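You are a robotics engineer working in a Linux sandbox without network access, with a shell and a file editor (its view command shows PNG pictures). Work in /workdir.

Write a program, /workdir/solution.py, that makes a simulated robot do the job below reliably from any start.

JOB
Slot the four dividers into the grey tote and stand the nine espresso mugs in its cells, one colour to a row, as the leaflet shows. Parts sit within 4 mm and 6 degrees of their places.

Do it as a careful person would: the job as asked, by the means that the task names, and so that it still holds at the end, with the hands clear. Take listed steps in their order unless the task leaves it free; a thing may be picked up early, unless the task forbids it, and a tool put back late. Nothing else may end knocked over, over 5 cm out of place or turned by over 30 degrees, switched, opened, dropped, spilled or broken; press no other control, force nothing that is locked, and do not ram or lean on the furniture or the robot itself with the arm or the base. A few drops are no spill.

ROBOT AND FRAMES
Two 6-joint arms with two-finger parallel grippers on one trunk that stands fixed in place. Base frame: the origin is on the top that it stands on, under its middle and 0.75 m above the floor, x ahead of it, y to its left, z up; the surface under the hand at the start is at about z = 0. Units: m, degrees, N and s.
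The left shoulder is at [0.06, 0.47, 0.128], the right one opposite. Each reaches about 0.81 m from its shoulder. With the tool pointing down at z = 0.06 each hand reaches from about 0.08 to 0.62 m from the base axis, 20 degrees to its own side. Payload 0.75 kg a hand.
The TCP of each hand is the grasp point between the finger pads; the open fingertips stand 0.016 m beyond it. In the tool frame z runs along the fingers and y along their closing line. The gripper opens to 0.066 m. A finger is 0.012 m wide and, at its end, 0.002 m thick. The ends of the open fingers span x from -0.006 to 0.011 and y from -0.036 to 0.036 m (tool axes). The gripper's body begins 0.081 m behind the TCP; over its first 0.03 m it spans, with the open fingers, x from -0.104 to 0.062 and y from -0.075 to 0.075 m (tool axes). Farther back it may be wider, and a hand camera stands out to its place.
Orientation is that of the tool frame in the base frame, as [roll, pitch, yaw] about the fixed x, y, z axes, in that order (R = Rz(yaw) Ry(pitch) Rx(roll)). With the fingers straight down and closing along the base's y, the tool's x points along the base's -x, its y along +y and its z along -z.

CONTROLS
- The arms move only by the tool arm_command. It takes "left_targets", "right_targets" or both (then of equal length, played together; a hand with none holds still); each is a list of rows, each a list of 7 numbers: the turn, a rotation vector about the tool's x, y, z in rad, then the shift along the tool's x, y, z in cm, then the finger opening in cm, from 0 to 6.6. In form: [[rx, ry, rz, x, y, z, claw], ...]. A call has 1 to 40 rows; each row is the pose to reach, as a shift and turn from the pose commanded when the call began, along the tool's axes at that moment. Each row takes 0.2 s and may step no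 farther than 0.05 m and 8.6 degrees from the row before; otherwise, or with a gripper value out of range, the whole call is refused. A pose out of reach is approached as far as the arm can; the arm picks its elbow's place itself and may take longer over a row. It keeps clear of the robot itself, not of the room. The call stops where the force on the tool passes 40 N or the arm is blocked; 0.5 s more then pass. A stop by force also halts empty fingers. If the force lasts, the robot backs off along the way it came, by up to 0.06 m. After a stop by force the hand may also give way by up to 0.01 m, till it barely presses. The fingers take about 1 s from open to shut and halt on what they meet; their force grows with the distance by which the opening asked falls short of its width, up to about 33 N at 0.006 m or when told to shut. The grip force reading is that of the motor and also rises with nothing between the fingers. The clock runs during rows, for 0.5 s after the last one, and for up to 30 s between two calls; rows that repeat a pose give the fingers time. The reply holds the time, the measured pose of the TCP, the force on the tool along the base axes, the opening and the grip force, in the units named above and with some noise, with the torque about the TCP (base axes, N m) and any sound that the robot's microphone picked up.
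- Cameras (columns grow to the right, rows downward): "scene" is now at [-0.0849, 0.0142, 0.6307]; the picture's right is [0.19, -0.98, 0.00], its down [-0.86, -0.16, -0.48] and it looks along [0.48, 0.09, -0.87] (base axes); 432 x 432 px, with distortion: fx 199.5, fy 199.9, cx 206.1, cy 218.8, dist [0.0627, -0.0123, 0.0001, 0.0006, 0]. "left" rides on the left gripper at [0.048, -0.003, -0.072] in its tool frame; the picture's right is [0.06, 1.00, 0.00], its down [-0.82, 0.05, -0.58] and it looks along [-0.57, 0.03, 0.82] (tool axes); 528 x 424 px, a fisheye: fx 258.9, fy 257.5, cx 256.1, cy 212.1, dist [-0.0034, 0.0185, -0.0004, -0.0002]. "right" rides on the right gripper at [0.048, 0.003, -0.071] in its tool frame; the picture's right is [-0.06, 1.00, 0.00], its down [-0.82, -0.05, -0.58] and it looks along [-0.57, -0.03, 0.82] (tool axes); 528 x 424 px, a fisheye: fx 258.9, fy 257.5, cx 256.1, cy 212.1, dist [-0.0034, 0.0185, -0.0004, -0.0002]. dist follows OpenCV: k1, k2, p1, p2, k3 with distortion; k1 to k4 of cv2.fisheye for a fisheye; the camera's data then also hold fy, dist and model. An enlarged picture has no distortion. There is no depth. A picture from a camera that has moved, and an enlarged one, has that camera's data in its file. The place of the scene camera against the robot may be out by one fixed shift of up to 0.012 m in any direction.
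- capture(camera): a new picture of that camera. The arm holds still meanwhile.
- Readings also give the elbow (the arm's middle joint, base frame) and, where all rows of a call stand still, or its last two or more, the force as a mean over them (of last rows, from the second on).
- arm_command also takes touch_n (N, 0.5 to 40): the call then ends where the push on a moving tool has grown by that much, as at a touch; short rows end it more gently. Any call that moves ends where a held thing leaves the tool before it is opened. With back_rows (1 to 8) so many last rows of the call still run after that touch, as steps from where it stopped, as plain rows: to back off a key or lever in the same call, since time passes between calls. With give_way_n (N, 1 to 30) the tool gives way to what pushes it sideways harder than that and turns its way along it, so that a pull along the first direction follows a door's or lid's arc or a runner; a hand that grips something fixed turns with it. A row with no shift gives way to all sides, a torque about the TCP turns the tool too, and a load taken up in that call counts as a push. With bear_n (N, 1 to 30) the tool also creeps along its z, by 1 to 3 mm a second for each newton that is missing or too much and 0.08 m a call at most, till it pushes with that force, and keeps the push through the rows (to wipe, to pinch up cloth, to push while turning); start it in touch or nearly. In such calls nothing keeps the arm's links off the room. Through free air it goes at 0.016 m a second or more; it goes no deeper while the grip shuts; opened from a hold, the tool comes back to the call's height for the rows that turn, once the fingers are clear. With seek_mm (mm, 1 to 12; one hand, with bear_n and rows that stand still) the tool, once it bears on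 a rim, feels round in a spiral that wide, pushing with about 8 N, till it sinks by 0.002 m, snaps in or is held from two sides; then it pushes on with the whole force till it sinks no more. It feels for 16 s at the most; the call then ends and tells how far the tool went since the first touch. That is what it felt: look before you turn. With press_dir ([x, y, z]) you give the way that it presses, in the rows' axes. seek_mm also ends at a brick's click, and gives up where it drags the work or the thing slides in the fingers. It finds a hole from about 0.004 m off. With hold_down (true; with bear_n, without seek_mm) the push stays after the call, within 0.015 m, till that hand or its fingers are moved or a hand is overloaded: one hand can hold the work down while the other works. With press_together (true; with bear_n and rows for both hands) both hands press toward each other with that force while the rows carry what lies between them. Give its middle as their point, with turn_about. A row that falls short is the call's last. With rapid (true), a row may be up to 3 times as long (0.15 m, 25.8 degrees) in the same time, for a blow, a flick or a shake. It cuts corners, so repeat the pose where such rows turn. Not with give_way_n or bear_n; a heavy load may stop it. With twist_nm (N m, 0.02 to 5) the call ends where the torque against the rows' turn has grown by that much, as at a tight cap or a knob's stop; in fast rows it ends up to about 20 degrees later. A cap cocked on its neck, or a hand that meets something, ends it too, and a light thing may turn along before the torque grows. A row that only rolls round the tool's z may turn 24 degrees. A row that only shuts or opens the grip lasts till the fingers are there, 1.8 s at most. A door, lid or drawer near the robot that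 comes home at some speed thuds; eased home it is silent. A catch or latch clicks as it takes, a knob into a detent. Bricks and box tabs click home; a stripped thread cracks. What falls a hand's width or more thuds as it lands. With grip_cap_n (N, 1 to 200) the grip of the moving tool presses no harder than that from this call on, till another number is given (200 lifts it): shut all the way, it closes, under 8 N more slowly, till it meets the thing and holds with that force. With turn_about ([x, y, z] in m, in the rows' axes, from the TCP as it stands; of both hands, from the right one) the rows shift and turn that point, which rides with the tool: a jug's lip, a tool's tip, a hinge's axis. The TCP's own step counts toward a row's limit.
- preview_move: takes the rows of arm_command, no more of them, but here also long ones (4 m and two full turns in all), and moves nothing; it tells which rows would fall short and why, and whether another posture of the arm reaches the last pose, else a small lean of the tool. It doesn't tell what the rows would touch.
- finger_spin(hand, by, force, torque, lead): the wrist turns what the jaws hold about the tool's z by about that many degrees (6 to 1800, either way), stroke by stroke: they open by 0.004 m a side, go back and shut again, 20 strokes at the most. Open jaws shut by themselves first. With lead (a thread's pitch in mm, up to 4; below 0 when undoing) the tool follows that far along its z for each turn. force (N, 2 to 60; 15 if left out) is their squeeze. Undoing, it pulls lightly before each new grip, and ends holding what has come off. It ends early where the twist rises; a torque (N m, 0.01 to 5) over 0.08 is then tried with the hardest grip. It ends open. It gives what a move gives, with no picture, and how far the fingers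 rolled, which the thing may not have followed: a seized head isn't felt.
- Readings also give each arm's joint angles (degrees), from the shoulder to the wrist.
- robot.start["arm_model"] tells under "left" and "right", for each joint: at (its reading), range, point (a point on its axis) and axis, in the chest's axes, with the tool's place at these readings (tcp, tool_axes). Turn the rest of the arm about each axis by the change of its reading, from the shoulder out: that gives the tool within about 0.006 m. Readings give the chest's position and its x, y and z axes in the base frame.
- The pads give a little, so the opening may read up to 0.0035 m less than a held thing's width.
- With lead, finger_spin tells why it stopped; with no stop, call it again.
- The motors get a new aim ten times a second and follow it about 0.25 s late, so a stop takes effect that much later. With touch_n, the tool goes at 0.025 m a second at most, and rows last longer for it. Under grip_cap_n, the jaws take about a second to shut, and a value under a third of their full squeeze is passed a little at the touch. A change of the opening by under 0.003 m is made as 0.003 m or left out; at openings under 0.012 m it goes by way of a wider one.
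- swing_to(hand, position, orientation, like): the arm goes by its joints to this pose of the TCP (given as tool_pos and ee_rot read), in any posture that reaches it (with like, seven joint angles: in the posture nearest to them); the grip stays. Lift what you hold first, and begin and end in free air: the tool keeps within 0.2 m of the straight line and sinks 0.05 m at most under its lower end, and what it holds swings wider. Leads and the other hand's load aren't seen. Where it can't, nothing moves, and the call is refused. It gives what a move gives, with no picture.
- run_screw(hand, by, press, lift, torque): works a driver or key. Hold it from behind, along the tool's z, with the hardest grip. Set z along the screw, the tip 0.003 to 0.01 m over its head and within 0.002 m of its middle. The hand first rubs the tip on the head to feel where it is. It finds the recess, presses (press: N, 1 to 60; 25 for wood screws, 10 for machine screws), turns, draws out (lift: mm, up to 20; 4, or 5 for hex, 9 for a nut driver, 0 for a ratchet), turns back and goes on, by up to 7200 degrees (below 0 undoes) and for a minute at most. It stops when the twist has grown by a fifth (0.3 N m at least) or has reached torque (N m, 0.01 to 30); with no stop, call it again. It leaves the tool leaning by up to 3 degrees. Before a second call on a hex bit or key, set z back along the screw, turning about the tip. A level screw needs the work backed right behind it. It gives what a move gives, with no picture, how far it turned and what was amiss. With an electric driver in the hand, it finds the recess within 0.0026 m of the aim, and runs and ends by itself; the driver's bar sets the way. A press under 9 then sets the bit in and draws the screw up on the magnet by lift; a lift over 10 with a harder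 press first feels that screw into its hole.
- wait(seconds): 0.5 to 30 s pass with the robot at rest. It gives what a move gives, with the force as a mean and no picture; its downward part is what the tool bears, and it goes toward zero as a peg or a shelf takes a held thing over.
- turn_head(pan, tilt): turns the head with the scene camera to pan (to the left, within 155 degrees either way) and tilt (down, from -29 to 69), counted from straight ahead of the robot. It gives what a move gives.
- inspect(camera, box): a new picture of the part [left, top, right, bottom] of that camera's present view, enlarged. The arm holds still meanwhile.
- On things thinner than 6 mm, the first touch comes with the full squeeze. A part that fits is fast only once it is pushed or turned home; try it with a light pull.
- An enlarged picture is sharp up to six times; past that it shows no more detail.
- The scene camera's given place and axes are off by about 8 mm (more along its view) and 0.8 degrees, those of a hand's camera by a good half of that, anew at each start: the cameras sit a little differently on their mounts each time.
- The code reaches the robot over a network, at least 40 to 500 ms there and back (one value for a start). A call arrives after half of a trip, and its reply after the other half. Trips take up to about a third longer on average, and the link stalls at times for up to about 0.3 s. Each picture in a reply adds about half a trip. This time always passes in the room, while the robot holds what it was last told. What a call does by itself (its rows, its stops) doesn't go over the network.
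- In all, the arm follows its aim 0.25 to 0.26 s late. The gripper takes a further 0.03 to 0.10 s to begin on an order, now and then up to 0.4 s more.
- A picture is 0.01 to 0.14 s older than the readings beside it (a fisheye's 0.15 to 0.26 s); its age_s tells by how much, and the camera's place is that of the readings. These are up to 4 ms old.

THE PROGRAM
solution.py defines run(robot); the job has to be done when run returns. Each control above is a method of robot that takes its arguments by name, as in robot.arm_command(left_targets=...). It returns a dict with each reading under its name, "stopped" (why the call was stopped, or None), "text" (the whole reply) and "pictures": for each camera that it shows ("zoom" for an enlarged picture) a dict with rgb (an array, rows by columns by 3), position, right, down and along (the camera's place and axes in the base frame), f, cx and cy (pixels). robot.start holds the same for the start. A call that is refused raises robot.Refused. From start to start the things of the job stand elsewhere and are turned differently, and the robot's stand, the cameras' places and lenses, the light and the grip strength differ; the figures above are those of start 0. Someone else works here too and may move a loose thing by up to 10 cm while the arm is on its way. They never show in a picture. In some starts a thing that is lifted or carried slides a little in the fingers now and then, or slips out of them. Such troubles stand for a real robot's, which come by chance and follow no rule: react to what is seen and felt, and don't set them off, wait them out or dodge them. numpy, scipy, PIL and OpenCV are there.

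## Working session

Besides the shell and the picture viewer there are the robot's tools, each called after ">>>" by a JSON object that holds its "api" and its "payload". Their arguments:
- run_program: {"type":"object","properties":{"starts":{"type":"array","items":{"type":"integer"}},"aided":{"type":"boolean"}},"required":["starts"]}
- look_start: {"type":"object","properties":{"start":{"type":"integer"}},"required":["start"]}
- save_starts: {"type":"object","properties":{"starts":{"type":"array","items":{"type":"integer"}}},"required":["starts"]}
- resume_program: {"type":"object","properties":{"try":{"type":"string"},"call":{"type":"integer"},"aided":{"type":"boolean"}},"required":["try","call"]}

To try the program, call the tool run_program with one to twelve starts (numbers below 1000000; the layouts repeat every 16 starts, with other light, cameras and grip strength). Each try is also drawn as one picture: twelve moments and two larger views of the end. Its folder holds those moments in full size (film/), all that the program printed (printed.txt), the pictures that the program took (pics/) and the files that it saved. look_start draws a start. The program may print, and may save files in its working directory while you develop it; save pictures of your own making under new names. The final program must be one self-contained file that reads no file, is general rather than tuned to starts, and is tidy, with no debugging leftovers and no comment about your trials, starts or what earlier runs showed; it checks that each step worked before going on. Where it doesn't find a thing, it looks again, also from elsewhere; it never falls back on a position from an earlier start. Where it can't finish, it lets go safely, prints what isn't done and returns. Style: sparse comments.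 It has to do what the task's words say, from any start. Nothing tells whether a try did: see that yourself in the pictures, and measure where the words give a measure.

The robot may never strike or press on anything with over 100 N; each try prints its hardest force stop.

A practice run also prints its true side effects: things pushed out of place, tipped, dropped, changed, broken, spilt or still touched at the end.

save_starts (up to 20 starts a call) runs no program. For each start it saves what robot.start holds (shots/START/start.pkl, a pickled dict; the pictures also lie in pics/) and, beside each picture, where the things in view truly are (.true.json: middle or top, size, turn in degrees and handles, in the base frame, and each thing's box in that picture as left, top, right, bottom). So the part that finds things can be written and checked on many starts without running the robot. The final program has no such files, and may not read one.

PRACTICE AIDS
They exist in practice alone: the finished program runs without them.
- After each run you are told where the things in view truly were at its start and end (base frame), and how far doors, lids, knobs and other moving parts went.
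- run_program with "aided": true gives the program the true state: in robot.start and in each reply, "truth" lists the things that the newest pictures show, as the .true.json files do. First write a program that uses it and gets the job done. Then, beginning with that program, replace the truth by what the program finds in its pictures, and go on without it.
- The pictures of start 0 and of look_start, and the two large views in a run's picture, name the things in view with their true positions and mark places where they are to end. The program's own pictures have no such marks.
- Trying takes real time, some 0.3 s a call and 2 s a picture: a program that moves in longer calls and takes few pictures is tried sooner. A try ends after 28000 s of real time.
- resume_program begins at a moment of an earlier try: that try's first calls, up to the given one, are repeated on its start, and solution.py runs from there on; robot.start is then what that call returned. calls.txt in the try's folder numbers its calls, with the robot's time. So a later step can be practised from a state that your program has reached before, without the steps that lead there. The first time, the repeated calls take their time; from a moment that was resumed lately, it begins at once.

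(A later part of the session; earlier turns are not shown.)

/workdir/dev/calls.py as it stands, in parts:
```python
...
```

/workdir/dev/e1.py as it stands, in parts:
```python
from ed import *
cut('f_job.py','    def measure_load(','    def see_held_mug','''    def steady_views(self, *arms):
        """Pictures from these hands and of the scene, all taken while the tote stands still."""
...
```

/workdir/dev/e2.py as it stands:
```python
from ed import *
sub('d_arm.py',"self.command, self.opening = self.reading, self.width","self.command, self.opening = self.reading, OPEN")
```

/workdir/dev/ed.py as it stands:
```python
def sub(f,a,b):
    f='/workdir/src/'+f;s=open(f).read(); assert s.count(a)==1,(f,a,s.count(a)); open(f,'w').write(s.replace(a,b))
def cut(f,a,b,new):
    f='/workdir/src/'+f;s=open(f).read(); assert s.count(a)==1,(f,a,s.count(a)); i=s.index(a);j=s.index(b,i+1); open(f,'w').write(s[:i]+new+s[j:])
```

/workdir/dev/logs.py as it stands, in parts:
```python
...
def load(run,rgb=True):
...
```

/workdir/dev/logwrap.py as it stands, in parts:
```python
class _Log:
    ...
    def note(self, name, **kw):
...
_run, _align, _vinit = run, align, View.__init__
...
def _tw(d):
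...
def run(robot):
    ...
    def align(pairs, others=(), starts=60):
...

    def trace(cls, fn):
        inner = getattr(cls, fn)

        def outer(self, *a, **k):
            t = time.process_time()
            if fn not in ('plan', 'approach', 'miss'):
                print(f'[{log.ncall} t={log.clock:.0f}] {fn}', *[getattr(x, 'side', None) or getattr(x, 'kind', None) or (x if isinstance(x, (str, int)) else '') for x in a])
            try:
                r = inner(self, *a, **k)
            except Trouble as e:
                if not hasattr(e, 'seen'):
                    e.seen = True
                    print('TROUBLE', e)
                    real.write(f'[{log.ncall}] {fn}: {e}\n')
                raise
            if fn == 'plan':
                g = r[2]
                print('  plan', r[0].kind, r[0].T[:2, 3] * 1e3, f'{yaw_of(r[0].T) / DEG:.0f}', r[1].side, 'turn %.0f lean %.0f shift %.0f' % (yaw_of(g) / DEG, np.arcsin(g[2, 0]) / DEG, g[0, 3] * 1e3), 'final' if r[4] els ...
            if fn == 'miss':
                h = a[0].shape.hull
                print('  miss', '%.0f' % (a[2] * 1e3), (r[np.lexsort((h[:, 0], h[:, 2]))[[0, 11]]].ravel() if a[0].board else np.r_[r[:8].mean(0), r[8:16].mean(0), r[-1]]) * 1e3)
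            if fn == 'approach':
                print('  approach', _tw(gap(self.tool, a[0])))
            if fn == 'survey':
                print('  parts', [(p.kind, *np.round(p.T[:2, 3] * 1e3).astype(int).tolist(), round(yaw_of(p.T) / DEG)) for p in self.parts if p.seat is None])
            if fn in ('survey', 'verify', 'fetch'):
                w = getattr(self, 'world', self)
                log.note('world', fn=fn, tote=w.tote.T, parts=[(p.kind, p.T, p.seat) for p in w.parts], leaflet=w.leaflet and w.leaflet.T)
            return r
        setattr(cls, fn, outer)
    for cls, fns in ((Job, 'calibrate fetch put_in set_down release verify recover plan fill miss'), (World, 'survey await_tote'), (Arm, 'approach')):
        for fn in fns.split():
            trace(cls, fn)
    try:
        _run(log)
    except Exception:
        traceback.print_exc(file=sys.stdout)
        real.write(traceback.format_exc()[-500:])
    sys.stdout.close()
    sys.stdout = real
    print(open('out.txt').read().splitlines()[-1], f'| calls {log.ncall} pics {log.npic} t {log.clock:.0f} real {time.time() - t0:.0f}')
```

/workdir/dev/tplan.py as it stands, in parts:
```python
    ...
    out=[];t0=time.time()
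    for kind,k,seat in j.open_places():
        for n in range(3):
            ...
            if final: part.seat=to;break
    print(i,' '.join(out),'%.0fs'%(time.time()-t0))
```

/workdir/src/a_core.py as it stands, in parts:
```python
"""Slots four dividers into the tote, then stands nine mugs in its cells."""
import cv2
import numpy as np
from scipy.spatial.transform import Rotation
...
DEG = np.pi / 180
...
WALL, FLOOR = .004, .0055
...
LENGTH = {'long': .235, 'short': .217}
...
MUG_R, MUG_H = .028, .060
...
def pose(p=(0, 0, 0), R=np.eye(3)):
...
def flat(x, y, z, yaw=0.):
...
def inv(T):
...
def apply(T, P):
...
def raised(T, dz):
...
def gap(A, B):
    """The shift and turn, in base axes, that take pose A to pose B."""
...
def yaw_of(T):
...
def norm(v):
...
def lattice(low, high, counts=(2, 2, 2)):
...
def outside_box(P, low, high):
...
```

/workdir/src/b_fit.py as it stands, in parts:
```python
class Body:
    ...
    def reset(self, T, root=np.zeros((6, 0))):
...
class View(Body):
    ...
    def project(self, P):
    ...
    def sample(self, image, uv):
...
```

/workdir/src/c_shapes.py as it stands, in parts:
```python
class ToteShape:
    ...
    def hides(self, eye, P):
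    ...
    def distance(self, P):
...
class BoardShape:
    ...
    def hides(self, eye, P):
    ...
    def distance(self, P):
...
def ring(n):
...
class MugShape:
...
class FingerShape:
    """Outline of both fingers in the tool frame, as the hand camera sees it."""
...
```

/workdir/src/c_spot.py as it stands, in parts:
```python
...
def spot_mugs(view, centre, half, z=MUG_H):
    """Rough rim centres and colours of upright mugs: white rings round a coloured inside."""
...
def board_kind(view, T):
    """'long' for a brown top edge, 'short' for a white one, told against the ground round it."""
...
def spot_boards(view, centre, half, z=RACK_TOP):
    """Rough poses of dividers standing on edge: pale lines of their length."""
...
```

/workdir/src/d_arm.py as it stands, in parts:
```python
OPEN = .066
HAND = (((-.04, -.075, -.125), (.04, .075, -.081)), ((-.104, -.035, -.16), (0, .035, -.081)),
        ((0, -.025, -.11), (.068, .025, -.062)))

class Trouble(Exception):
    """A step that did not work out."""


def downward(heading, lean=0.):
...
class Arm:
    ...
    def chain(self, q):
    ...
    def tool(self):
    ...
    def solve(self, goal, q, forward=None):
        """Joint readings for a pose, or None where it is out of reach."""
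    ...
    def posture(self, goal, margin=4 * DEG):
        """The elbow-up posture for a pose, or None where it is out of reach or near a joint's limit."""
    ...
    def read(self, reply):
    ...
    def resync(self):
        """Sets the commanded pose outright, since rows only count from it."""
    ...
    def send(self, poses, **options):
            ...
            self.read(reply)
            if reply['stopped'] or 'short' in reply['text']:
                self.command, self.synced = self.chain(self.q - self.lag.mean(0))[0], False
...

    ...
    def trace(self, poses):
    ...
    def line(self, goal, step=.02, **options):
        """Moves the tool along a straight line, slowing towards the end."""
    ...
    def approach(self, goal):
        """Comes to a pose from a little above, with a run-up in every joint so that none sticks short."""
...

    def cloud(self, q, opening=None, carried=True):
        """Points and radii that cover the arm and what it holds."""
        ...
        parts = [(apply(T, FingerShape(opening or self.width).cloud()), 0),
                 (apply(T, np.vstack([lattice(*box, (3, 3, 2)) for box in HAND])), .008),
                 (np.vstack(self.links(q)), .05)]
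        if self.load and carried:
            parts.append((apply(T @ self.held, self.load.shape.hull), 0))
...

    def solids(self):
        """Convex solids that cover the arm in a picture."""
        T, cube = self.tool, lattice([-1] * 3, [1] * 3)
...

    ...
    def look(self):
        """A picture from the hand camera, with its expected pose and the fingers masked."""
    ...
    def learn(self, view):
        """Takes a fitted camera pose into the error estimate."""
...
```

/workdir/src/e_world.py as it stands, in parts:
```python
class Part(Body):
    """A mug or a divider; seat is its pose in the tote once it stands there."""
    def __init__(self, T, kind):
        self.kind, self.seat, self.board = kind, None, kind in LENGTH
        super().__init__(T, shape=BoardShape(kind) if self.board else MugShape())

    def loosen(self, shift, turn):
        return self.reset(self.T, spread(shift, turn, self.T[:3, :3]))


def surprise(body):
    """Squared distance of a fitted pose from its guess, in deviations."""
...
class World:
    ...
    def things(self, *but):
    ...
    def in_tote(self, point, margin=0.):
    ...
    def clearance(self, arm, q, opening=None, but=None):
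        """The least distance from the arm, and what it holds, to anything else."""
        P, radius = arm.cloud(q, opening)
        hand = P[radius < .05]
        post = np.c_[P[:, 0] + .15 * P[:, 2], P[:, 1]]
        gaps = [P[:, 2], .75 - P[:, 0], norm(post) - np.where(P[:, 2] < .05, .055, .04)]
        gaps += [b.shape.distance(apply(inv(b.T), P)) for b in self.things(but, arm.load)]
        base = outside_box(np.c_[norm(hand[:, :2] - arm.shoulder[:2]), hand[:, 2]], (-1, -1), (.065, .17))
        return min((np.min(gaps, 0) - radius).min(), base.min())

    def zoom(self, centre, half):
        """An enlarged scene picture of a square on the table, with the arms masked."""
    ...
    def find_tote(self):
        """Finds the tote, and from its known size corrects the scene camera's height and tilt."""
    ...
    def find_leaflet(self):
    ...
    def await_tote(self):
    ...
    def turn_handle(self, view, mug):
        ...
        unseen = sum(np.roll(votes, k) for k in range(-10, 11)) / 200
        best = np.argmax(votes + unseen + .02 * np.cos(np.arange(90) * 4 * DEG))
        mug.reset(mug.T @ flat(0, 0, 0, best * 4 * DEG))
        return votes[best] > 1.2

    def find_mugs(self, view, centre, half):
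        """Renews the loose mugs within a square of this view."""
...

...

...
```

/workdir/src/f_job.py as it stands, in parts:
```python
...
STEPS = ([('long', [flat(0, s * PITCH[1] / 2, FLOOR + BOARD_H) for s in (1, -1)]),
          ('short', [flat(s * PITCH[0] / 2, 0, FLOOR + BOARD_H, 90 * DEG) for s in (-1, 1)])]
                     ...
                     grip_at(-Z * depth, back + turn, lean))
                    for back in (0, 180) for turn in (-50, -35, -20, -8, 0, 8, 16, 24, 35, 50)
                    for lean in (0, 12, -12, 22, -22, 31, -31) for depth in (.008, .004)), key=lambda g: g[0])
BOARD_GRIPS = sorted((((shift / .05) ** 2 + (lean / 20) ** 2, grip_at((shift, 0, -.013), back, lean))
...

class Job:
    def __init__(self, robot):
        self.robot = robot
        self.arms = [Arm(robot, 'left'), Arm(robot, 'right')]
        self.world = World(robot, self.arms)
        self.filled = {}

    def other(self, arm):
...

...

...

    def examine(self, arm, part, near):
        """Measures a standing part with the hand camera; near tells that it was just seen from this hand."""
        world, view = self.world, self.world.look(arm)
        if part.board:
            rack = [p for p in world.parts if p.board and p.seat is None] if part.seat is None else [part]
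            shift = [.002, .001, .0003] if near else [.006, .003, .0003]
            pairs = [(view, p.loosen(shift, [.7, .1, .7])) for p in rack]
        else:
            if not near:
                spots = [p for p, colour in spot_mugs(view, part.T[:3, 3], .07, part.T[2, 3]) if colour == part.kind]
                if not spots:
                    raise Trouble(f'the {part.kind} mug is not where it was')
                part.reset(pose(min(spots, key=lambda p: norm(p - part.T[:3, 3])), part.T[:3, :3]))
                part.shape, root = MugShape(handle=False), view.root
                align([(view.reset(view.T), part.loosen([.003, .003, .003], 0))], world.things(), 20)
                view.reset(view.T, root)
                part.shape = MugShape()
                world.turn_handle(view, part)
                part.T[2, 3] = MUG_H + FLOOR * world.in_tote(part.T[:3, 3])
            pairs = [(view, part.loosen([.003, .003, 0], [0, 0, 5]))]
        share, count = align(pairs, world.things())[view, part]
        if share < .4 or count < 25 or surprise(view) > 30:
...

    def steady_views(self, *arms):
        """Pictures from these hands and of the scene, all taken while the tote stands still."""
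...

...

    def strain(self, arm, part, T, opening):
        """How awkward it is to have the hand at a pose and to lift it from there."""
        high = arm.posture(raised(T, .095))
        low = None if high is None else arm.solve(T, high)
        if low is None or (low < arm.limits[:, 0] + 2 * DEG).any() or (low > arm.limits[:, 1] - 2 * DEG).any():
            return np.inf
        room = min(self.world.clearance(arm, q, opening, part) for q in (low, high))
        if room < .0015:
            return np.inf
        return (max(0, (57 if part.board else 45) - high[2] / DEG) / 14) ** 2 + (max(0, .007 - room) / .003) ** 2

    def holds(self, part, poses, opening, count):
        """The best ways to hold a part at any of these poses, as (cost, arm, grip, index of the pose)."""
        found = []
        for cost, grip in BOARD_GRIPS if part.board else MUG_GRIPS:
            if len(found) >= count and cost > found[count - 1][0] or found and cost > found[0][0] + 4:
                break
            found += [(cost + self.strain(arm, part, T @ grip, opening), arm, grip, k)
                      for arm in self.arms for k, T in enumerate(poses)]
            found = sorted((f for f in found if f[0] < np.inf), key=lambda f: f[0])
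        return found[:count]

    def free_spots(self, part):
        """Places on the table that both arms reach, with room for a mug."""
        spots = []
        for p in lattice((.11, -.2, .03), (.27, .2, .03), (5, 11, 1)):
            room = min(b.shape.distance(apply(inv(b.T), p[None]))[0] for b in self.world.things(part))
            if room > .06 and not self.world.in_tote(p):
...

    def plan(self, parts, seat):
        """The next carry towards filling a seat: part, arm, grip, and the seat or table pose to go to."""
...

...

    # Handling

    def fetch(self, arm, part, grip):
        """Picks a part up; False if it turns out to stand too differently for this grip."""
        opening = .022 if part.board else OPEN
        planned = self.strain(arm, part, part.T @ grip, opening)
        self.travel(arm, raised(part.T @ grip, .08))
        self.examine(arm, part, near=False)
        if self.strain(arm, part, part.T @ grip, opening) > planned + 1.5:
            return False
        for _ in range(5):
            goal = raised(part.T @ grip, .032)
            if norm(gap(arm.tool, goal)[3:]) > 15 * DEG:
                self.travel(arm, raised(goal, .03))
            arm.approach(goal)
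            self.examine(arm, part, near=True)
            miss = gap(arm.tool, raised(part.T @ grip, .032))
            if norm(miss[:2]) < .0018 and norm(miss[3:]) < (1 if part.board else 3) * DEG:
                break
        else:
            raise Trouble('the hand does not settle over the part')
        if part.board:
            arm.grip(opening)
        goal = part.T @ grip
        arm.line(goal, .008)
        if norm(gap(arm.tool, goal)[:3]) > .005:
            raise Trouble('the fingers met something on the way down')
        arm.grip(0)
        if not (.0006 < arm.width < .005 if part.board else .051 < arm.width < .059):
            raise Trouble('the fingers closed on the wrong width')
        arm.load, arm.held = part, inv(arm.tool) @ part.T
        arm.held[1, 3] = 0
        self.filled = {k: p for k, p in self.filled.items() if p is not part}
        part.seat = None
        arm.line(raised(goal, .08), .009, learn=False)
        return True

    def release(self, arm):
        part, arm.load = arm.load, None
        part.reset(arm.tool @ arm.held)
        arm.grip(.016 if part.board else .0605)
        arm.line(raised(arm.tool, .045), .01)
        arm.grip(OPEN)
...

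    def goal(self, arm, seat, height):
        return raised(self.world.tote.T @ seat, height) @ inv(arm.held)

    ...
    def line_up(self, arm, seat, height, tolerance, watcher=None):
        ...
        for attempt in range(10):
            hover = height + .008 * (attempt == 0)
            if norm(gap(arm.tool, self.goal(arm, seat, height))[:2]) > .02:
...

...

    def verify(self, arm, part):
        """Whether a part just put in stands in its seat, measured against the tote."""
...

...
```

```bash
cd /workdir/dev && cat > e3.py <<'E'
from ed import *
# arm
sub('d_arm.py',"'short' in reply['text']","'short by' in reply['text']")
sub('d_arm.py',"    def solids(self):\n        \"\"\"Convex solids that cover the arm",'''    def own_room(self, q, opening=None):
        """How far the commanded hand stays outside the zone that the robot keeps round the arm's base."""
        T = self.chain(q - self.lag.mean(0))[0]
        fingers = FingerShape(opening or self.width).cloud()
        P = apply(T, np.vstack([fingers, HAND_POINTS]))
        P = np.c_[norm(P[:, :2] - self.shoulder[:2]), P[:, 2]]
        return min(outside_box(P[:len(fingers)], -1, (.115, .087)).min(), outside_box(P, -1, (.066, .22)).min())

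    def solids(self):
        """Convex solids that cover the arm''')
sub('d_arm.py',"apply(T, np.vstack([lattice(*box, (3, 3, 2)) for box in HAND]))","apply(T, HAND_POINTS)")
sub('d_arm.py',"\n\n\nclass Trouble","\nHAND_POINTS = np.vstack([lattice(*box, (3, 3, 2)) for box in HAND])\n\n\nclass Trouble")
sub('d_arm.py',"def cloud(self, q, opening=None, carried=True):","def cloud(self, q, opening=None):")
sub('d_arm.py',"if self.load and carried:","if self.load:")
# world
sub('e_world.py',"        self.kind, self.seat, self.board = kind, None, kind in LENGTH\n","        self.kind, self.board = kind, kind in LENGTH\n        self.seat, self.origin, self.missed = None, None, 0\n")
sub('e_world.py',"        hand = P[radius < .05]\n","")
sub('e_world.py',"""        base = outside_box(np.c_[norm(hand[:, :2] - arm.shoulder[:2]), hand[:, 2]], (-1, -1), (.065, .17))
        return min((np.min(gaps, 0) - radius).min(), base.min())""","        return min((np.min(gaps, 0) - radius).min(), arm.own_room(q, opening))")
s=open('/workdir/src/e_world.py').read()
s=s[:s.index('    def find_mugs(')]+'''    def in_plain_view(self, view, mug):
        rim, eye = apply(mug.T, ring(12) * MUG_R), view.T[:3, 3]
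        hidden = [b.shape.hides(apply(inv(b.T), eye), apply(inv(b.T), rim)).any() for b in self.things(mug)]
        return view.sample(view.free, view.project(rim)).all() and not any(hidden)

    def find_mugs(self, view, centre, half, close=False):
        """Renews the loose mugs within a square of this view; only a close view corrects the known ones."""
        def inside(T, margin):
            return np.abs(T[:2, 3] - centre[:2]).max() < half + margin

        held, root = [arm.load for arm in self.arms], view.root
        known, seen, fresh = [p for p in self.parts if not p.board], [], []
        view.reset(view.T)
        for point, colour in spot_mugs(view, centre, half + .05):
            mug = Part(flat(*point[:2], MUG_H + FLOOR * self.in_tote(point)), colour)
            mug.shape = MugShape(handle=False)
            printed = self.leaflet and self.leaflet.shape.distance(apply(inv(self.leaflet.T), point[None]))[0] < .02
            if printed or align([(view, mug.loosen([.003, .003, 0], 0))], starts=10)[view, mug][0] < .35:
                continue
            same = [p for p in known if p.kind == colour and norm((p.T - mug.T)[:2, 3]) < (.04 if close else .022)]
            if same:
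                seen.append(same[0])
                if close and same[0].seat is None and same[0] not in held:
                    fresh.append(same[0].reset(flat(*mug.T[:3, 3], yaw_of(same[0].T))))
            elif inside(mug.T, .015):
                mug.shape = MugShape()
                fresh.append(mug)
                self.parts.append(mug)
        for mug in known:
            if mug in seen:
                mug.missed = 0
            elif mug.seat is None and mug not in held and inside(mug.T, 0) and self.in_plain_view(view, mug):
                mug.missed += 1
                if mug.missed > 1 or sum(p.kind == mug.kind for p in self.parts) > 3:
                    self.parts.remove(mug)
        for mug in fresh:
            self.turn_handle(view, mug)
        view.reset(view.T, root)
        return seen + fresh

    def find_boards(self, view, centre, half):
        """The dividers that stand outside the tote within a square of this view."""
        view.reset(view.T)
        for T in spot_boards(view, centre, half):
            if not self.in_tote(T[:3, 3], .008):
                board = Part(T, board_kind(view, T)).loosen([.008, .002, 0], [0, 0, 1])
                share, count = align([(view, board)], [self.tote], 30)[view, board]
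                if share > .4 and count > 40:
                    yield board

    def renew_mugs(self):
        for centre in self.TILES:
            self.find_mugs(self.zoom(centre, .21), centre, .18)

    def renew_boards(self):
        for centre in lattice((.36, -.25, 0), (.18, .39, 0), (2, 3, 1)):
            found = list(self.find_boards(self.zoom(centre, .2), centre, .21))
            if found:
                self.parts = found + [p for p in self.parts if not p.board or p.seat is not None]
                return

    def survey(self, boards):
        self.await_tote()
        self.find_leaflet()
        self.renew_mugs()
        if boards:
            self.renew_boards()
'''
open('/workdir/src/e_world.py','w').write(s)
sub('e_world.py',"""        best = np.argmax(votes + unseen + .02 * np.cos(np.arange(90) * 4 * DEG))
        mug.reset(mug.T @ flat(0, 0, 0, best * 4 * DEG))
        return votes[best] > 1.2
""","""        best = np.argmax(votes + unseen + .02 * np.cos(np.arange(90) * 4 * DEG))
        mug.reset(mug.T @ flat(0, 0, 0, best * 4 * DEG))
""")
# job
sub('f_job.py',"for turn in (-50, -35, -20, -8, 0, 8, 16, 24, 35, 50)\n                    for lean","for turn in (-64, -50, -35, -20, -8, 0, 8, 16, 24, 35, 50, 64)\n                    for lean")
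sub('f_job.py',"        self.filled = {}\n","        self.filled, self.awkward = {}, []\n")
cut('f_job.py','    def examine(','    def steady_views','''    def examine(self, arm, part, near):
        """Measures a standing part with the hand camera; near tells that it was just seen from this hand."""
        world, view = self.world, self.world.look(arm)
        if part.board:
            rack = [p for p in world.parts if p.board and p.seat is None] if part.seat is None else [part]
            shift = [.002, .001, .0003] if near else [.006, .003, .0003]
            pairs = [(view, p.loosen(shift, [.7, .1, .7])) for p in rack]
        elif near or part in world.find_mugs(view, part.T[:3, 3], .11, close=True):
            pairs = [(view, part.loosen([.003, .003, 0], [0, 0, 5]))]
        else:
            world.parts = [p for p in world.parts if p is not part]
            return False
        share, count = align(pairs, world.things())[view, part]
        if share < .4 or count < 25 or surprise(view) > 30:
            for _, p in pairs:
                p.reset(p.guess)
            raise Trouble(f'the {part.kind} part is not where it was')
        arm.learn(view)
        return True

''')
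cut('f_job.py','    def strain(','    def free_spots','''    def strain(self, arm, part, T, opening):
        """How awkward it is to have the hand at a pose and to lift it from there."""
        high = arm.posture(raised(T, .095))
        low = None if high is None else arm.solve(T, high)
        if low is None or (low < arm.limits[:, 0] + 2 * DEG).any() or (low > arm.limits[:, 1] - 2 * DEG).any():
            return np.inf
        room = min(self.world.clearance(arm, q, opening, part) for q in (low, high))
        if room < .0015:
            return np.inf
        failed = sum(a is arm and norm(gap(T, A) / np.repeat([.015, 14 * DEG], 3)) < 1 for a, A in self.awkward)
        stretch = max(0, (57 if part.board else 45) - high[2] / DEG)
        return (stretch / 14) ** 2 + (max(0, .007 - room) / .003) ** 2 + 1.5 * failed

    def hold(self, part, stations, limit=np.inf):
        """The easiest way to hold a part at each of these poses and openings, as (cost, arm, grip)."""
        best = limit, None, None
        for cost, grip in BOARD_GRIPS if part.board else MUG_GRIPS:
            for arm in self.arms:
                total = cost
                for T, opening in stations:
                    if total < best[0]:
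                        total += self.strain(arm, part, T @ grip, opening)
                if total < best[0]:
                    best = total, arm, grip
        return best

''')
cut('f_job.py','    def plan(','    # Handling','''    def direct(self, parts, seat, limit=np.inf):
        """The easiest carry of one of these parts straight into a seat."""
        tote, best = self.world.tote.T, None
        for part in sorted(parts, key=lambda p: norm((p.T - tote)[:2, 3])):
            for way in [seat, seat @ HALF_TURN] if part.board else [seat]:
                cost, arm, grip = self.hold(part, [(part.T, part.wide), (tote @ way, part.narrow)], limit)
                if arm:
                    limit, best = cost - .1, Carry(part, arm, grip, way, None)
        return best

    def plan(self, parts, seat):
        """The next carry towards a seat; a mug may go by way of the table, to change the grip or the hand."""
        if parts[0].board:
            return self.direct(parts, seat)
        onward, taker, regrip = self.hold(parts[0], [(self.world.tote.T @ seat, parts[0].narrow)])
        if not taker:
            return None
        picks = sorted(((*self.hold(p, [(p.T, p.wide)]), p) for p in parts), key=lambda pick: pick[0])
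        carry = self.direct(parts, seat, picks[0][0] + onward + 3)
        for _, arm, grip, part in picks:
            spot = self.stopover(part, (arm, grip), (taker, regrip)) if arm and not carry else None
            if spot is not None:
                return Carry(part, arm, grip, None, spot)
        return carry or self.direct(parts, seat)

    def stopover(self, mug, *holds):
        """The pose on the table at which the mug is most easily held in each of these ways."""
        least, best = np.inf, None
        for spot in self.free_spots(mug)[:12]:
            for turn in (0, 40, -40, 80, -80, 120, -120, 180):
                stop = flat(*spot[:2], MUG_H, np.pi + turn * DEG)
                cost = sum(self.strain(arm, mug, stop @ grip, OPEN) for arm, grip in holds)
                if cost < .6:
                    return stop
                if cost < least:
                    least, best = cost, stop
        return best

''')
sub('e_world.py',"        self.seat, self.origin, self.missed = None, None, 0\n","        self.wide, self.narrow = (.022, .016) if self.board else (OPEN, .0605)\n        self.seat, self.origin, self.missed = None, None, 0\n")
sub('f_job.py',"\n\n\nclass Job:","\n\nCarry = namedtuple('Carry', 'part arm grip seat spot')\n\n\nclass Job:")
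sub('a_core.py',"import cv2\n","from collections import namedtuple\n\nimport cv2\n")
cut('f_job.py','    def fetch(','    def goal(','''    def fetch(self, arm, part, grip):
        """Picks a part up; False if it turns out to stand too differently for this grip."""
        planned = self.strain(arm, part, part.T @ grip, part.wide)
        self.travel(arm, raised(part.T @ grip, .08))
        if not self.examine(arm, part, near=False) or self.strain(arm, part, part.T @ grip, part.wide) > planned + 1.5:
            return False
        for attempt in range(6):
            goal = raised(part.T @ grip, .032)
            if norm(gap(arm.tool, goal)[3:]) > 15 * DEG:
                self.travel(arm, raised(goal, .03))
            arm.approach(goal)
            self.examine(arm, part, near=True)
            miss = gap(arm.tool, raised(part.T @ grip, .032)) / (1 + .15 * attempt)
            if norm(miss[:2]) < .0018 and norm(miss[3:]) < (1 if part.board else 3) * DEG:
                break
        else:
            raise Trouble('the hand does not settle over the part')
        if part.board:
            arm.grip(part.wide)
        goal = part.T @ grip
        arm.line(goal, .008)
        if norm(gap(arm.tool, goal)[:3]) > .005:
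            raise Trouble('the fingers met something on the way down')
        arm.grip(0)
        if not part.fits(arm.width):
            raise Trouble('the fingers closed on the wrong width')
        arm.load, arm.held = part, inv(arm.tool) @ part.T
        arm.held[1, 3] = 0
        self.filled = {k: p for k, p in self.filled.items() if p is not part}
        part.seat, part.origin = None, part.T
        arm.line(raised(goal, .08), .009, learn=False)
        return True

    def release(self, arm):
        part, arm.load = arm.load, None
        part.reset(arm.tool @ arm.held)
        arm.grip(part.narrow)
        arm.line(raised(arm.tool, .045), .01)
        arm.grip(OPEN)

    def set_down(self, arm, spot):
        """Stands the held mug on the table."""
        part = arm.load
        self.travel(arm, raised(spot @ inv(arm.held), .08))
        arm.held = arm.camera @ self.see_held_mug(arm, self.world.look(arm))
        arm.line(raised(spot @ inv(arm.held), .015), .015)
        arm.line(raised(spot @ inv(arm.held), -.004), .005, learn=False)
        self.release(arm)
        part.reset(flat(*part.T[:2, 3], MUG_H, yaw_of(part.T)))

    def put_back(self, arm):
        """Returns the held divider to the slot that it came from."""
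        board = arm.load
        self.travel(arm, raised(board.origin @ inv(arm.held), .08))
        for aside in (0, .0015, -.0015, .003, -.003):
            goal = board.origin @ pose(Y * aside) @ inv(arm.held)
            arm.approach(raised(goal, .03))
            arm.line(goal, .005, learn=False)
            if arm.tool[2, 3] < goal[2, 3] + .004:
                break
            arm.line(raised(goal, .04), .008, learn=False)
        else:
            arm.line(raised(goal, .012), .005, learn=False)
        self.release(arm)

''')
sub('e_world.py',"    def loosen(self","    def fits(self, width):\n        return .0006 < width < .005 if self.board else .051 < width < .059\n\n    def loosen(self")
sub('f_job.py',"hover = height + .008 * (attempt == 0)","hover = height + .01 * (attempt == 0)")
s=open('/workdir/src/f_job.py').read()
s=s[:s.index('    def verify(')]+'''    def fixed_views(self, *arms):
        """Pictures of the tote, each with its camera's pose fitted to the tote and its dividers."""
        views, scene = self.steady_views(*arms)
        align([pair for view in (*views, scene) for pair in self.landmarks(view)], self.world.things())
        return [view.reset(view.T) for view in (*views, scene)]

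    def verify(self, part, seat, views):
        """Whether a part stands in its seat; if not, it counts as loose again."""
        world = self.world
        part.loosen(*(([.0005, .001, .002], [.5, 1, .4]) if part.board else ([.002, .002, .001], [1, 1, 4])))
        fits = align([(view, part) for view in views], world.things())
        seen = max(share for share, count in fits.values() if count > 20 or not share) > .4
        off = gap(seat, inv(world.tote.T) @ part.T)
        if part.board:
            good = np.abs(self.miss(part, part.seat, 0)[:, 1:]).max() < .003
            part.reset(world.tote.T @ part.seat if good else part.T)
        else:
            good = norm(off[:2]) < .0026 and abs(off[2]) < .003 and norm(off[3:]) < 4 * DEG
            part.seat = inv(world.tote.T) @ part.T
        if not (good and seen):
            part.seat = None
        return good and seen

    # The job

    def search(self, kind):
        """Looks for parts of a kind again, in the end with the hand cameras from all round."""
        world = self.world
        for arm in self.arms:
            self.park(arm)
        world.survey(kind in LENGTH)
        for arm, side in zip(self.arms, (1, -1)):
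            for x, y in ((.42, .25), (.5, .5), (.25, .62), (.18, .25), (.2, .02)):
                if world.loose(kind):
                    return self.park(arm)
                centre = np.array([x, y * side, 0])
                self.vantage(arm, centre, np.pi, .26)
                view = world.look(arm)
                if kind in LENGTH:
                    world.parts += [b for b in world.find_boards(view, centre, .22) if b.kind == kind][:1]
                else:
                    world.find_mugs(view, centre, .17, close=True)
            self.park(arm)

    def next_carry(self, kind, places):
        """The next carry for a step of the leaflet, with the place that it serves."""
        world = self.world
        if not world.loose(kind):
            self.search(kind)
        loose = world.loose(kind)
        if not loose:
            raise Trouble(f'no {kind} part is to be seen')
        for index, seat in places:
            inside = [p for p in loose if norm((world.tote.T @ seat - p.T)[:2, 3]) < .025]
            carry = inside and self.plan(inside, seat)
            if carry:
                return index, carry
        seated = [p for (k, _), p in self.filled.items() if k == kind and p.board]
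        for parts in filter(None, (loose, seated)):
            for index, seat in places:
                carry = self.plan(parts, seat)
                if carry:
                    return index, carry
        raise Trouble(f'no {kind} part can be brought to its place')

    def advance(self, kind, places):
        """Carries one part of a kind into an open place, or part of the way."""
        self.world.await_tote()
        if kind not in LENGTH:
            self.world.renew_mugs()
        index, (part, arm, grip, seat, spot) = self.next_carry(kind, places)
        watcher = self.other(arm) if part.board else None
        if watcher:
            self.watch(watcher)
        else:
            self.park(self.other(arm))
        try:
            if not self.fetch(arm, part, grip):
                return
            if seat is None:
                return self.set_down(arm, spot)
            self.put_in(arm, seat)
        except Trouble:
            self.awkward.append((arm, (self.world.tote.T @ seat if arm.load and spot is None else part.T) @ grip))
            raise
        if self.verify(part, seat, self.fixed_views(arm, watcher)):
            self.filled[kind, index] = part

    def clear_hands(self):
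        """Puts down whatever is still held and takes both hands out of the way."""
        for arm in self.arms:
            part = arm.load
            if not arm.synced:
                arm.resync()
            if part and not part.fits(arm.width):
                arm.load = None
            if arm.load:
                self.rise(arm, .15)
                if part.board:
                    self.put_back(arm)
                else:
                    spot = self.stopover(part, (arm, inv(arm.held)))
                    self.set_down(arm, part.origin if spot is None else spot)
            if arm.opening < arm.width + .001 < OPEN - .004:
                arm.grip(min(OPEN, arm.width + .006))
            self.rise(arm, .15)
            if arm.opening < OPEN:
                arm.grip(OPEN)
        for arm in self.arms:
            self.park(arm)

    def check_all(self):
        """Measures every seated part once more, with both hands looking on."""
        for arm in self.arms:
            self.watch(arm)
        views = self.fixed_views(*self.arms)
        for (kind, index), part in list(self.filled.items()):
            if not part.board and not self.verify(part, dict(STEPS)[kind][index], views):
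                del self.filled[kind, index]
        for arm in self.arms:
            self.park(arm)

    def open_places(self, kind):
        return [(i, seat) for i, seat in enumerate(dict(STEPS)[kind]) if (kind, i) not in self.filled]

    def missing(self):
        return [kind for kind, _ in STEPS for _ in self.open_places(kind)]

    def do_step(self, kind):
        troubles = 0
        for _ in range(20):
            if not self.open_places(kind) or troubles > 5:
                return
            try:
                self.advance(kind, self.open_places(kind))
            except Trouble as trouble:
                print(trouble)
                troubles += 1
                self.clear_hands()
                self.world.survey(kind in LENGTH)

    def run(self):
        for arm in self.arms:
            self.rise(arm, .29)
            arm.resync()
            self.park(arm)
        self.world.find_tote()
        self.world.survey(True)
        for arm in self.arms:
            self.calibrate(arm)
            self.park(arm)
        for _ in range(3):
            for kind, _ in STEPS:
                self.do_step(kind)
                if kind in LENGTH and self.open_places(kind):
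                    return
            self.check_all()
            if not self.missing():
                return


def run(robot):
    job = Job(robot)
    for step in (job.run, job.clear_hands):
        try:
            step()
        except (Trouble, robot.Refused) as trouble:
            print(trouble)
    print('not done: ' + ', '.join(job.missing()) if job.missing() else 'done')
'''
open('/workdir/src/f_job.py','w').write(s)
E
python3 e3.py && python3 - <<'E'
p='/workdir/dev/logwrap.py';s=open(p).read()
a=s.index("    def trace(cls, fn):");b=s.index("    try:\n        _run(log)")
s=s[:a]+'''    def trace(cls, fn):
        inner = getattr(cls, fn)

        def outer(self, *a, **k):
            t = time.process_time()
            if fn == 'follow':
                before = self.q.copy()
            if fn not in ('next_carry', 'approach', 'miss', 'verify', 'follow', 'await_tote', 'release', 'tote_at_rest'):
                print(f'[{log.ncall} t={log.clock:.0f}] {fn}', *[getattr(x, 'side', None) or getattr(x, 'kind', None) or (x if isinstance(x, (str, int)) else '') for x in a])
            try:
                r = inner(self, *a, **k)
            except Trouble as e:
                if not hasattr(e, 'seen'):
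                    e.seen = True
                    print(f'TROUBLE [{log.ncall}]', e)
                    real.write(f'[{log.ncall}] {fn}: {str(e)[:70]}\\n')
                raise
            if fn == 'follow':
                log.note('lag', side=self.side, q=self.q, want=a[0][-1], aim=self.solve(self.command, self.q, self.chain), push=self.push, before=before, load=self.load and self.load.kind, learn=k.get('learn', True), hold=k.get('hold', 2), who=sys._getframe(1).f_code.co_name)
            if fn == 'tote_at_rest' and not r:
                print(f'  [{log.ncall}] tote now', self.tote.T[:2, 3] * 1e3, f'{yaw_of(self.tote.T) / DEG:.1f}')
            if fn == 'next_carry':
                c = r[1]
                g = c.grip
                print(f'[{log.ncall} t={log.clock:.0f}] PLAN', c.part.kind, r[0], c.part.T[:2, 3] * 1e3, f'{yaw_of(c.part.T) / DEG:.0f}', c.arm.side, 'turn %.0f lean %.0f shift %.0f' % (yaw_of(g) / DEG, np.arcsin(g[2, 0]) / DEG, g[0, 3] * 1e3), 'final' if c.spot is None else f'stage {c.spot[:2, 3] * 1e3}', f'{time.process_time() - t:.1f}s')
            if fn == 'miss':
                h = a[0].shape.hull
                print('  miss', '%.0f' % (a[2] * 1e3), (r[np.lexsort((h[:, 0], h[:, 2]))[[0, 11]]].ravel() if a[0].board else np.r_[r[:8].mean(0), r[8:16].mean(0), r[-1]]) * 1e3)
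            if fn == 'verify':
                print('  VERIFY', a[0].kind, r, _tw(gap(a[1], inv(self.world.tote.T) @ a[0].T)))
            if fn == 'approach':
                print('  approach', _tw(gap(self.tool, a[0])))
            if fn == 'survey':
                print('  parts', ' '.join('%s(%.0f,%.0f,%.0f)' % (p.kind[0], *p.T[:2, 3] * 1e3, yaw_of(p.T) / DEG) for p in self.parts if p.seat is None))
            if fn in ('survey', 'verify', 'fetch'):
                w = getattr(self, 'world', self)
                log.note('world', fn=fn, tote=w.tote.T, parts=[(p.kind, p.T, p.seat) for p in w.parts], leaflet=w.leaflet and w.leaflet.T)
            return r
        setattr(cls, fn, outer)
    for cls, fns in ((Job, 'calibrate fetch put_in set_down put_back release verify clear_hands next_carry miss search check_all'), (World, 'survey await_tote tote_at_rest'), (Arm, 'approach follow')):
        for fn in fns.split():
            trace(cls, fn)
'''+s[b:]
open(p,'w').write(s)
p='/workdir/dev/tplan.py';s=open(p).read()
a=s.index("    for kind,k,seat in");b=s.index("    print(i,")
s=s[:a]+'''    j.search=lambda k:None
    for kind,_ in STEPS:
        for n in range(8):
            if not j.open_places(kind): break
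            try: k,c=j.next_carry(kind,j.open_places(kind))
            except Trouble as e: out.append(f'{kind}:FAIL');break
            g=c.grip;final=c.spot is None
            out.append('%s%d:%s%+.0f/%.0f%s%s'%(kind[0],k,c.arm.side[0].upper(),yaw_of(g)/DEG,np.arcsin(g[2,0])/DEG,'/%.0f'%(g[0,3]*1e3) if c.part.board and abs(g[0,3])>.008 else '','' if final else '>'))
            c.part.reset(w.tote.T@c.seat if final else c.spot)
            j.filled={a:p for a,p in j.filled.items() if p is not c.part}
            if final: c.part.seat=c.seat;j.filled[kind,k]=c.part
'''+s[b:]
open(p,'w').write(s)
E
./build.sh logwrap; (python3 tplan.py 0 1 2 3 4 5 6 7 > ../tmp/p1 & python3 tplan.py 8 9 10 11 12 13 14 15 > ../tmp/p2; wait); cat ../tmp/p1 ../tmp/p2
```

```text
1755 solution.py
0 l0:R+180/0/17 l1:R+0/0 s0:R+0/0/-17 s1:R+0/0 b0:L+0/0> b0:R+8/0 b1:L+8/22 b2:L+50/-31> b2:L+8/12 y0:L+0/0> y0:R+8/0 y1:L+8/12 y2:L+8/0 r0:L+0/0> r0:R+16/0 r1:L+16/12 r2:L+8/0 30s
1 l0:R+180/12/18 l1:R+180/0 s0:R+0/24 s1:R+0/0 b0:R+8/0 b1:L+8/22 b2:L+16/12 y0:R+8/-31 y1:L+8/12 y2:L+8/0 r0:L+16/31 r1:L+16/12 r2:L+8/0 17s
2 l0:R+180/0 l1:R+0/0 s0:R+0/0/-17 s1:R+0/0 b0:R+8/0 b1:R+8/-12 b2:L-8/22 y0:L+0/0> y0:R+8/0 y1:L+8/31 y2:L+8/12 r0:L+0/0> r0:R+16/0 r1:L+16/22 r2:L+8/0 20s
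3 l0:R+180/12 l1:R+180/0 s0:R+0/24 s1:R+0/0 b0:L+0/0> b0:R+8/0 b1:L+16/31 b2:L+0/22 y0:L+8/31 y1:L+8/12 y2:L-64/22 r0:L+16/22 r1:L+16/12 r2:L+8/0 21s
4 l0:R+180/0 l1:R+0/0 s0:R+0/0 s1:R+0/0 b0:R+8/0 b1:L+8/31 b2:L+8/12 y0:L+0/0> y0:R+8/0 y1:L+8/22 y2:L+0/12 r0:L+0/0> r0:R+16/0 r1:L+16/12 r2:L+8/0 21s
5 l0:R+0/12/-18 l1:R+0/0 s0:R+0/0 s1:R+180/-12/-13 b0:L+16/-22 b1:L+8/0 b2:L+8/0 y0:L+0/0> y0:R+8/12 y1:L+16/-31 y2:L+16/-12 r0:L+0/0> r0:R+16/12 r1:L+0/0> r1:R+16/0 r2:L+8/0> r2:R+16/0 30s
6 l0:R+180/12/18 l1:R-0/-12 s0:R+0/24/-72 s1:R+0/0/-17 b0:L+8/22 b1:L+8/12 b2:L+16/0 y0:L+8/12 y1:L+0/31 y2:L+8/-22 r0:L+16/12 r1:L+16/0 r2:L+8/0 18s
7 l0:R+180/12 l1:R+180/0 s0:R+0/24 s1:R+0/0 b0:L+0/0> b0:R+8/0 b1:L+16/31 b2:L+8/-22> b2:L+0/22 y0:R+8/0 y1:L+16/22 y2:L+0/22 r0:L+16/22 r1:L+16/12 r2:L+16/0 20s
8 l0:R+180/12 l1:R+180/0 s0:R+0/24 s1:R+0/0 b0:R+8/0 b1:L+16/31 b2:L+0/22 y0:R+0/0 y1:L+8/22 y2:L+16/12 r0:L+16/31 r1:L+16/12 r2:L+8/0 16s
9 l0:R+0/0 l1:R+0/0 s0:R+0/0 s1:R+0/0 b0:R+8/0 b1:L+8/31 b2:L+8/22 y0:L+0/0> y0:R+8/0 y1:L+8/22 y2:L-0/-22> y2:L+8/0 r0:R+35/-22 r1:L+16/12 r2:L+8/0 19s
10 l0:R+0/0 l1:R+0/0 s0:R+180/0 s1:R+0/0 b0:R-20/-31 b1:L+8/31 b2:L+0/12 y0:R+16/-12 y1:L+8/31 y2:L+8/-12> y2:R+8/0 r0:L+0/0> r0:R+16/0 r1:L+16/22 r2:L+8/0 26s
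11 l0:R+180/0/17 l1:R+0/0 s0:R+0/12 s1:R+0/0 b0:L+0/0> b0:R+8/0 b1:L+8/22 b2:L-8/-22> b2:L+16/12 y0:R+0/22 y1:L+8/12 y2:L+8/0 r0:L+16/22 r1:L+16/12 r2:L+0/12 25s
12 l0:R+0/12/-18 l1:R+0/0 s0:R+0/0 s1:R+0/12 b0:L+0/0> b0:R+8/22 b1:L+8/0 b2:L+8/0 y0:L+0/0> y0:R+8/12 y1:L+8/0> y1:R+8/0 y2:L-35/-12> y2:R+8/0 r0:L+0/0> r0:R+24/12 r1:L-8/0> r1:R+8/0 r2:L+8/0> r2:R+8/0 34s
13 l0:R+180/12 l1:R+0/0 s0:R+180/-12/-13 s1:R+0/0 b0:R+8/-12 b1:L+8/22 b2:L-0/-22> b2:L+8/12 y0:R+8/-31 y1:L+8/22 y2:L+8/0 r0:L+16/31 r1:L+16/12 r2:L+8/12 17s
14 l0:R+180/12/18 l1:R+180/0/17 s0:R+0/24 s1:R+0/0 b0:R+8/-12 b1:L+8/31 b2:L-0/-22> b2:L+16/12 y0:L+8/31 y1:L+8/12 y2:L+35/-31> y2:L+16/0 r0:L+16/22 r1:L+16/12 r2:L+8/0 22s
15 l0:R+0/0 l1:R+0/0 s0:R+0/0 s1:R+0/0 b0:R+8/-12 b1:L+0/0> b1:R+8/0 b2:L-8/22 y0:L+0/0> y0:R+8/0 y1:L+8/22 y2:L+0/0> y2:R+8/0 r0:L+0/0> r0:R+16/0 r1:L+16/22 r2:L+8/12 25s
```

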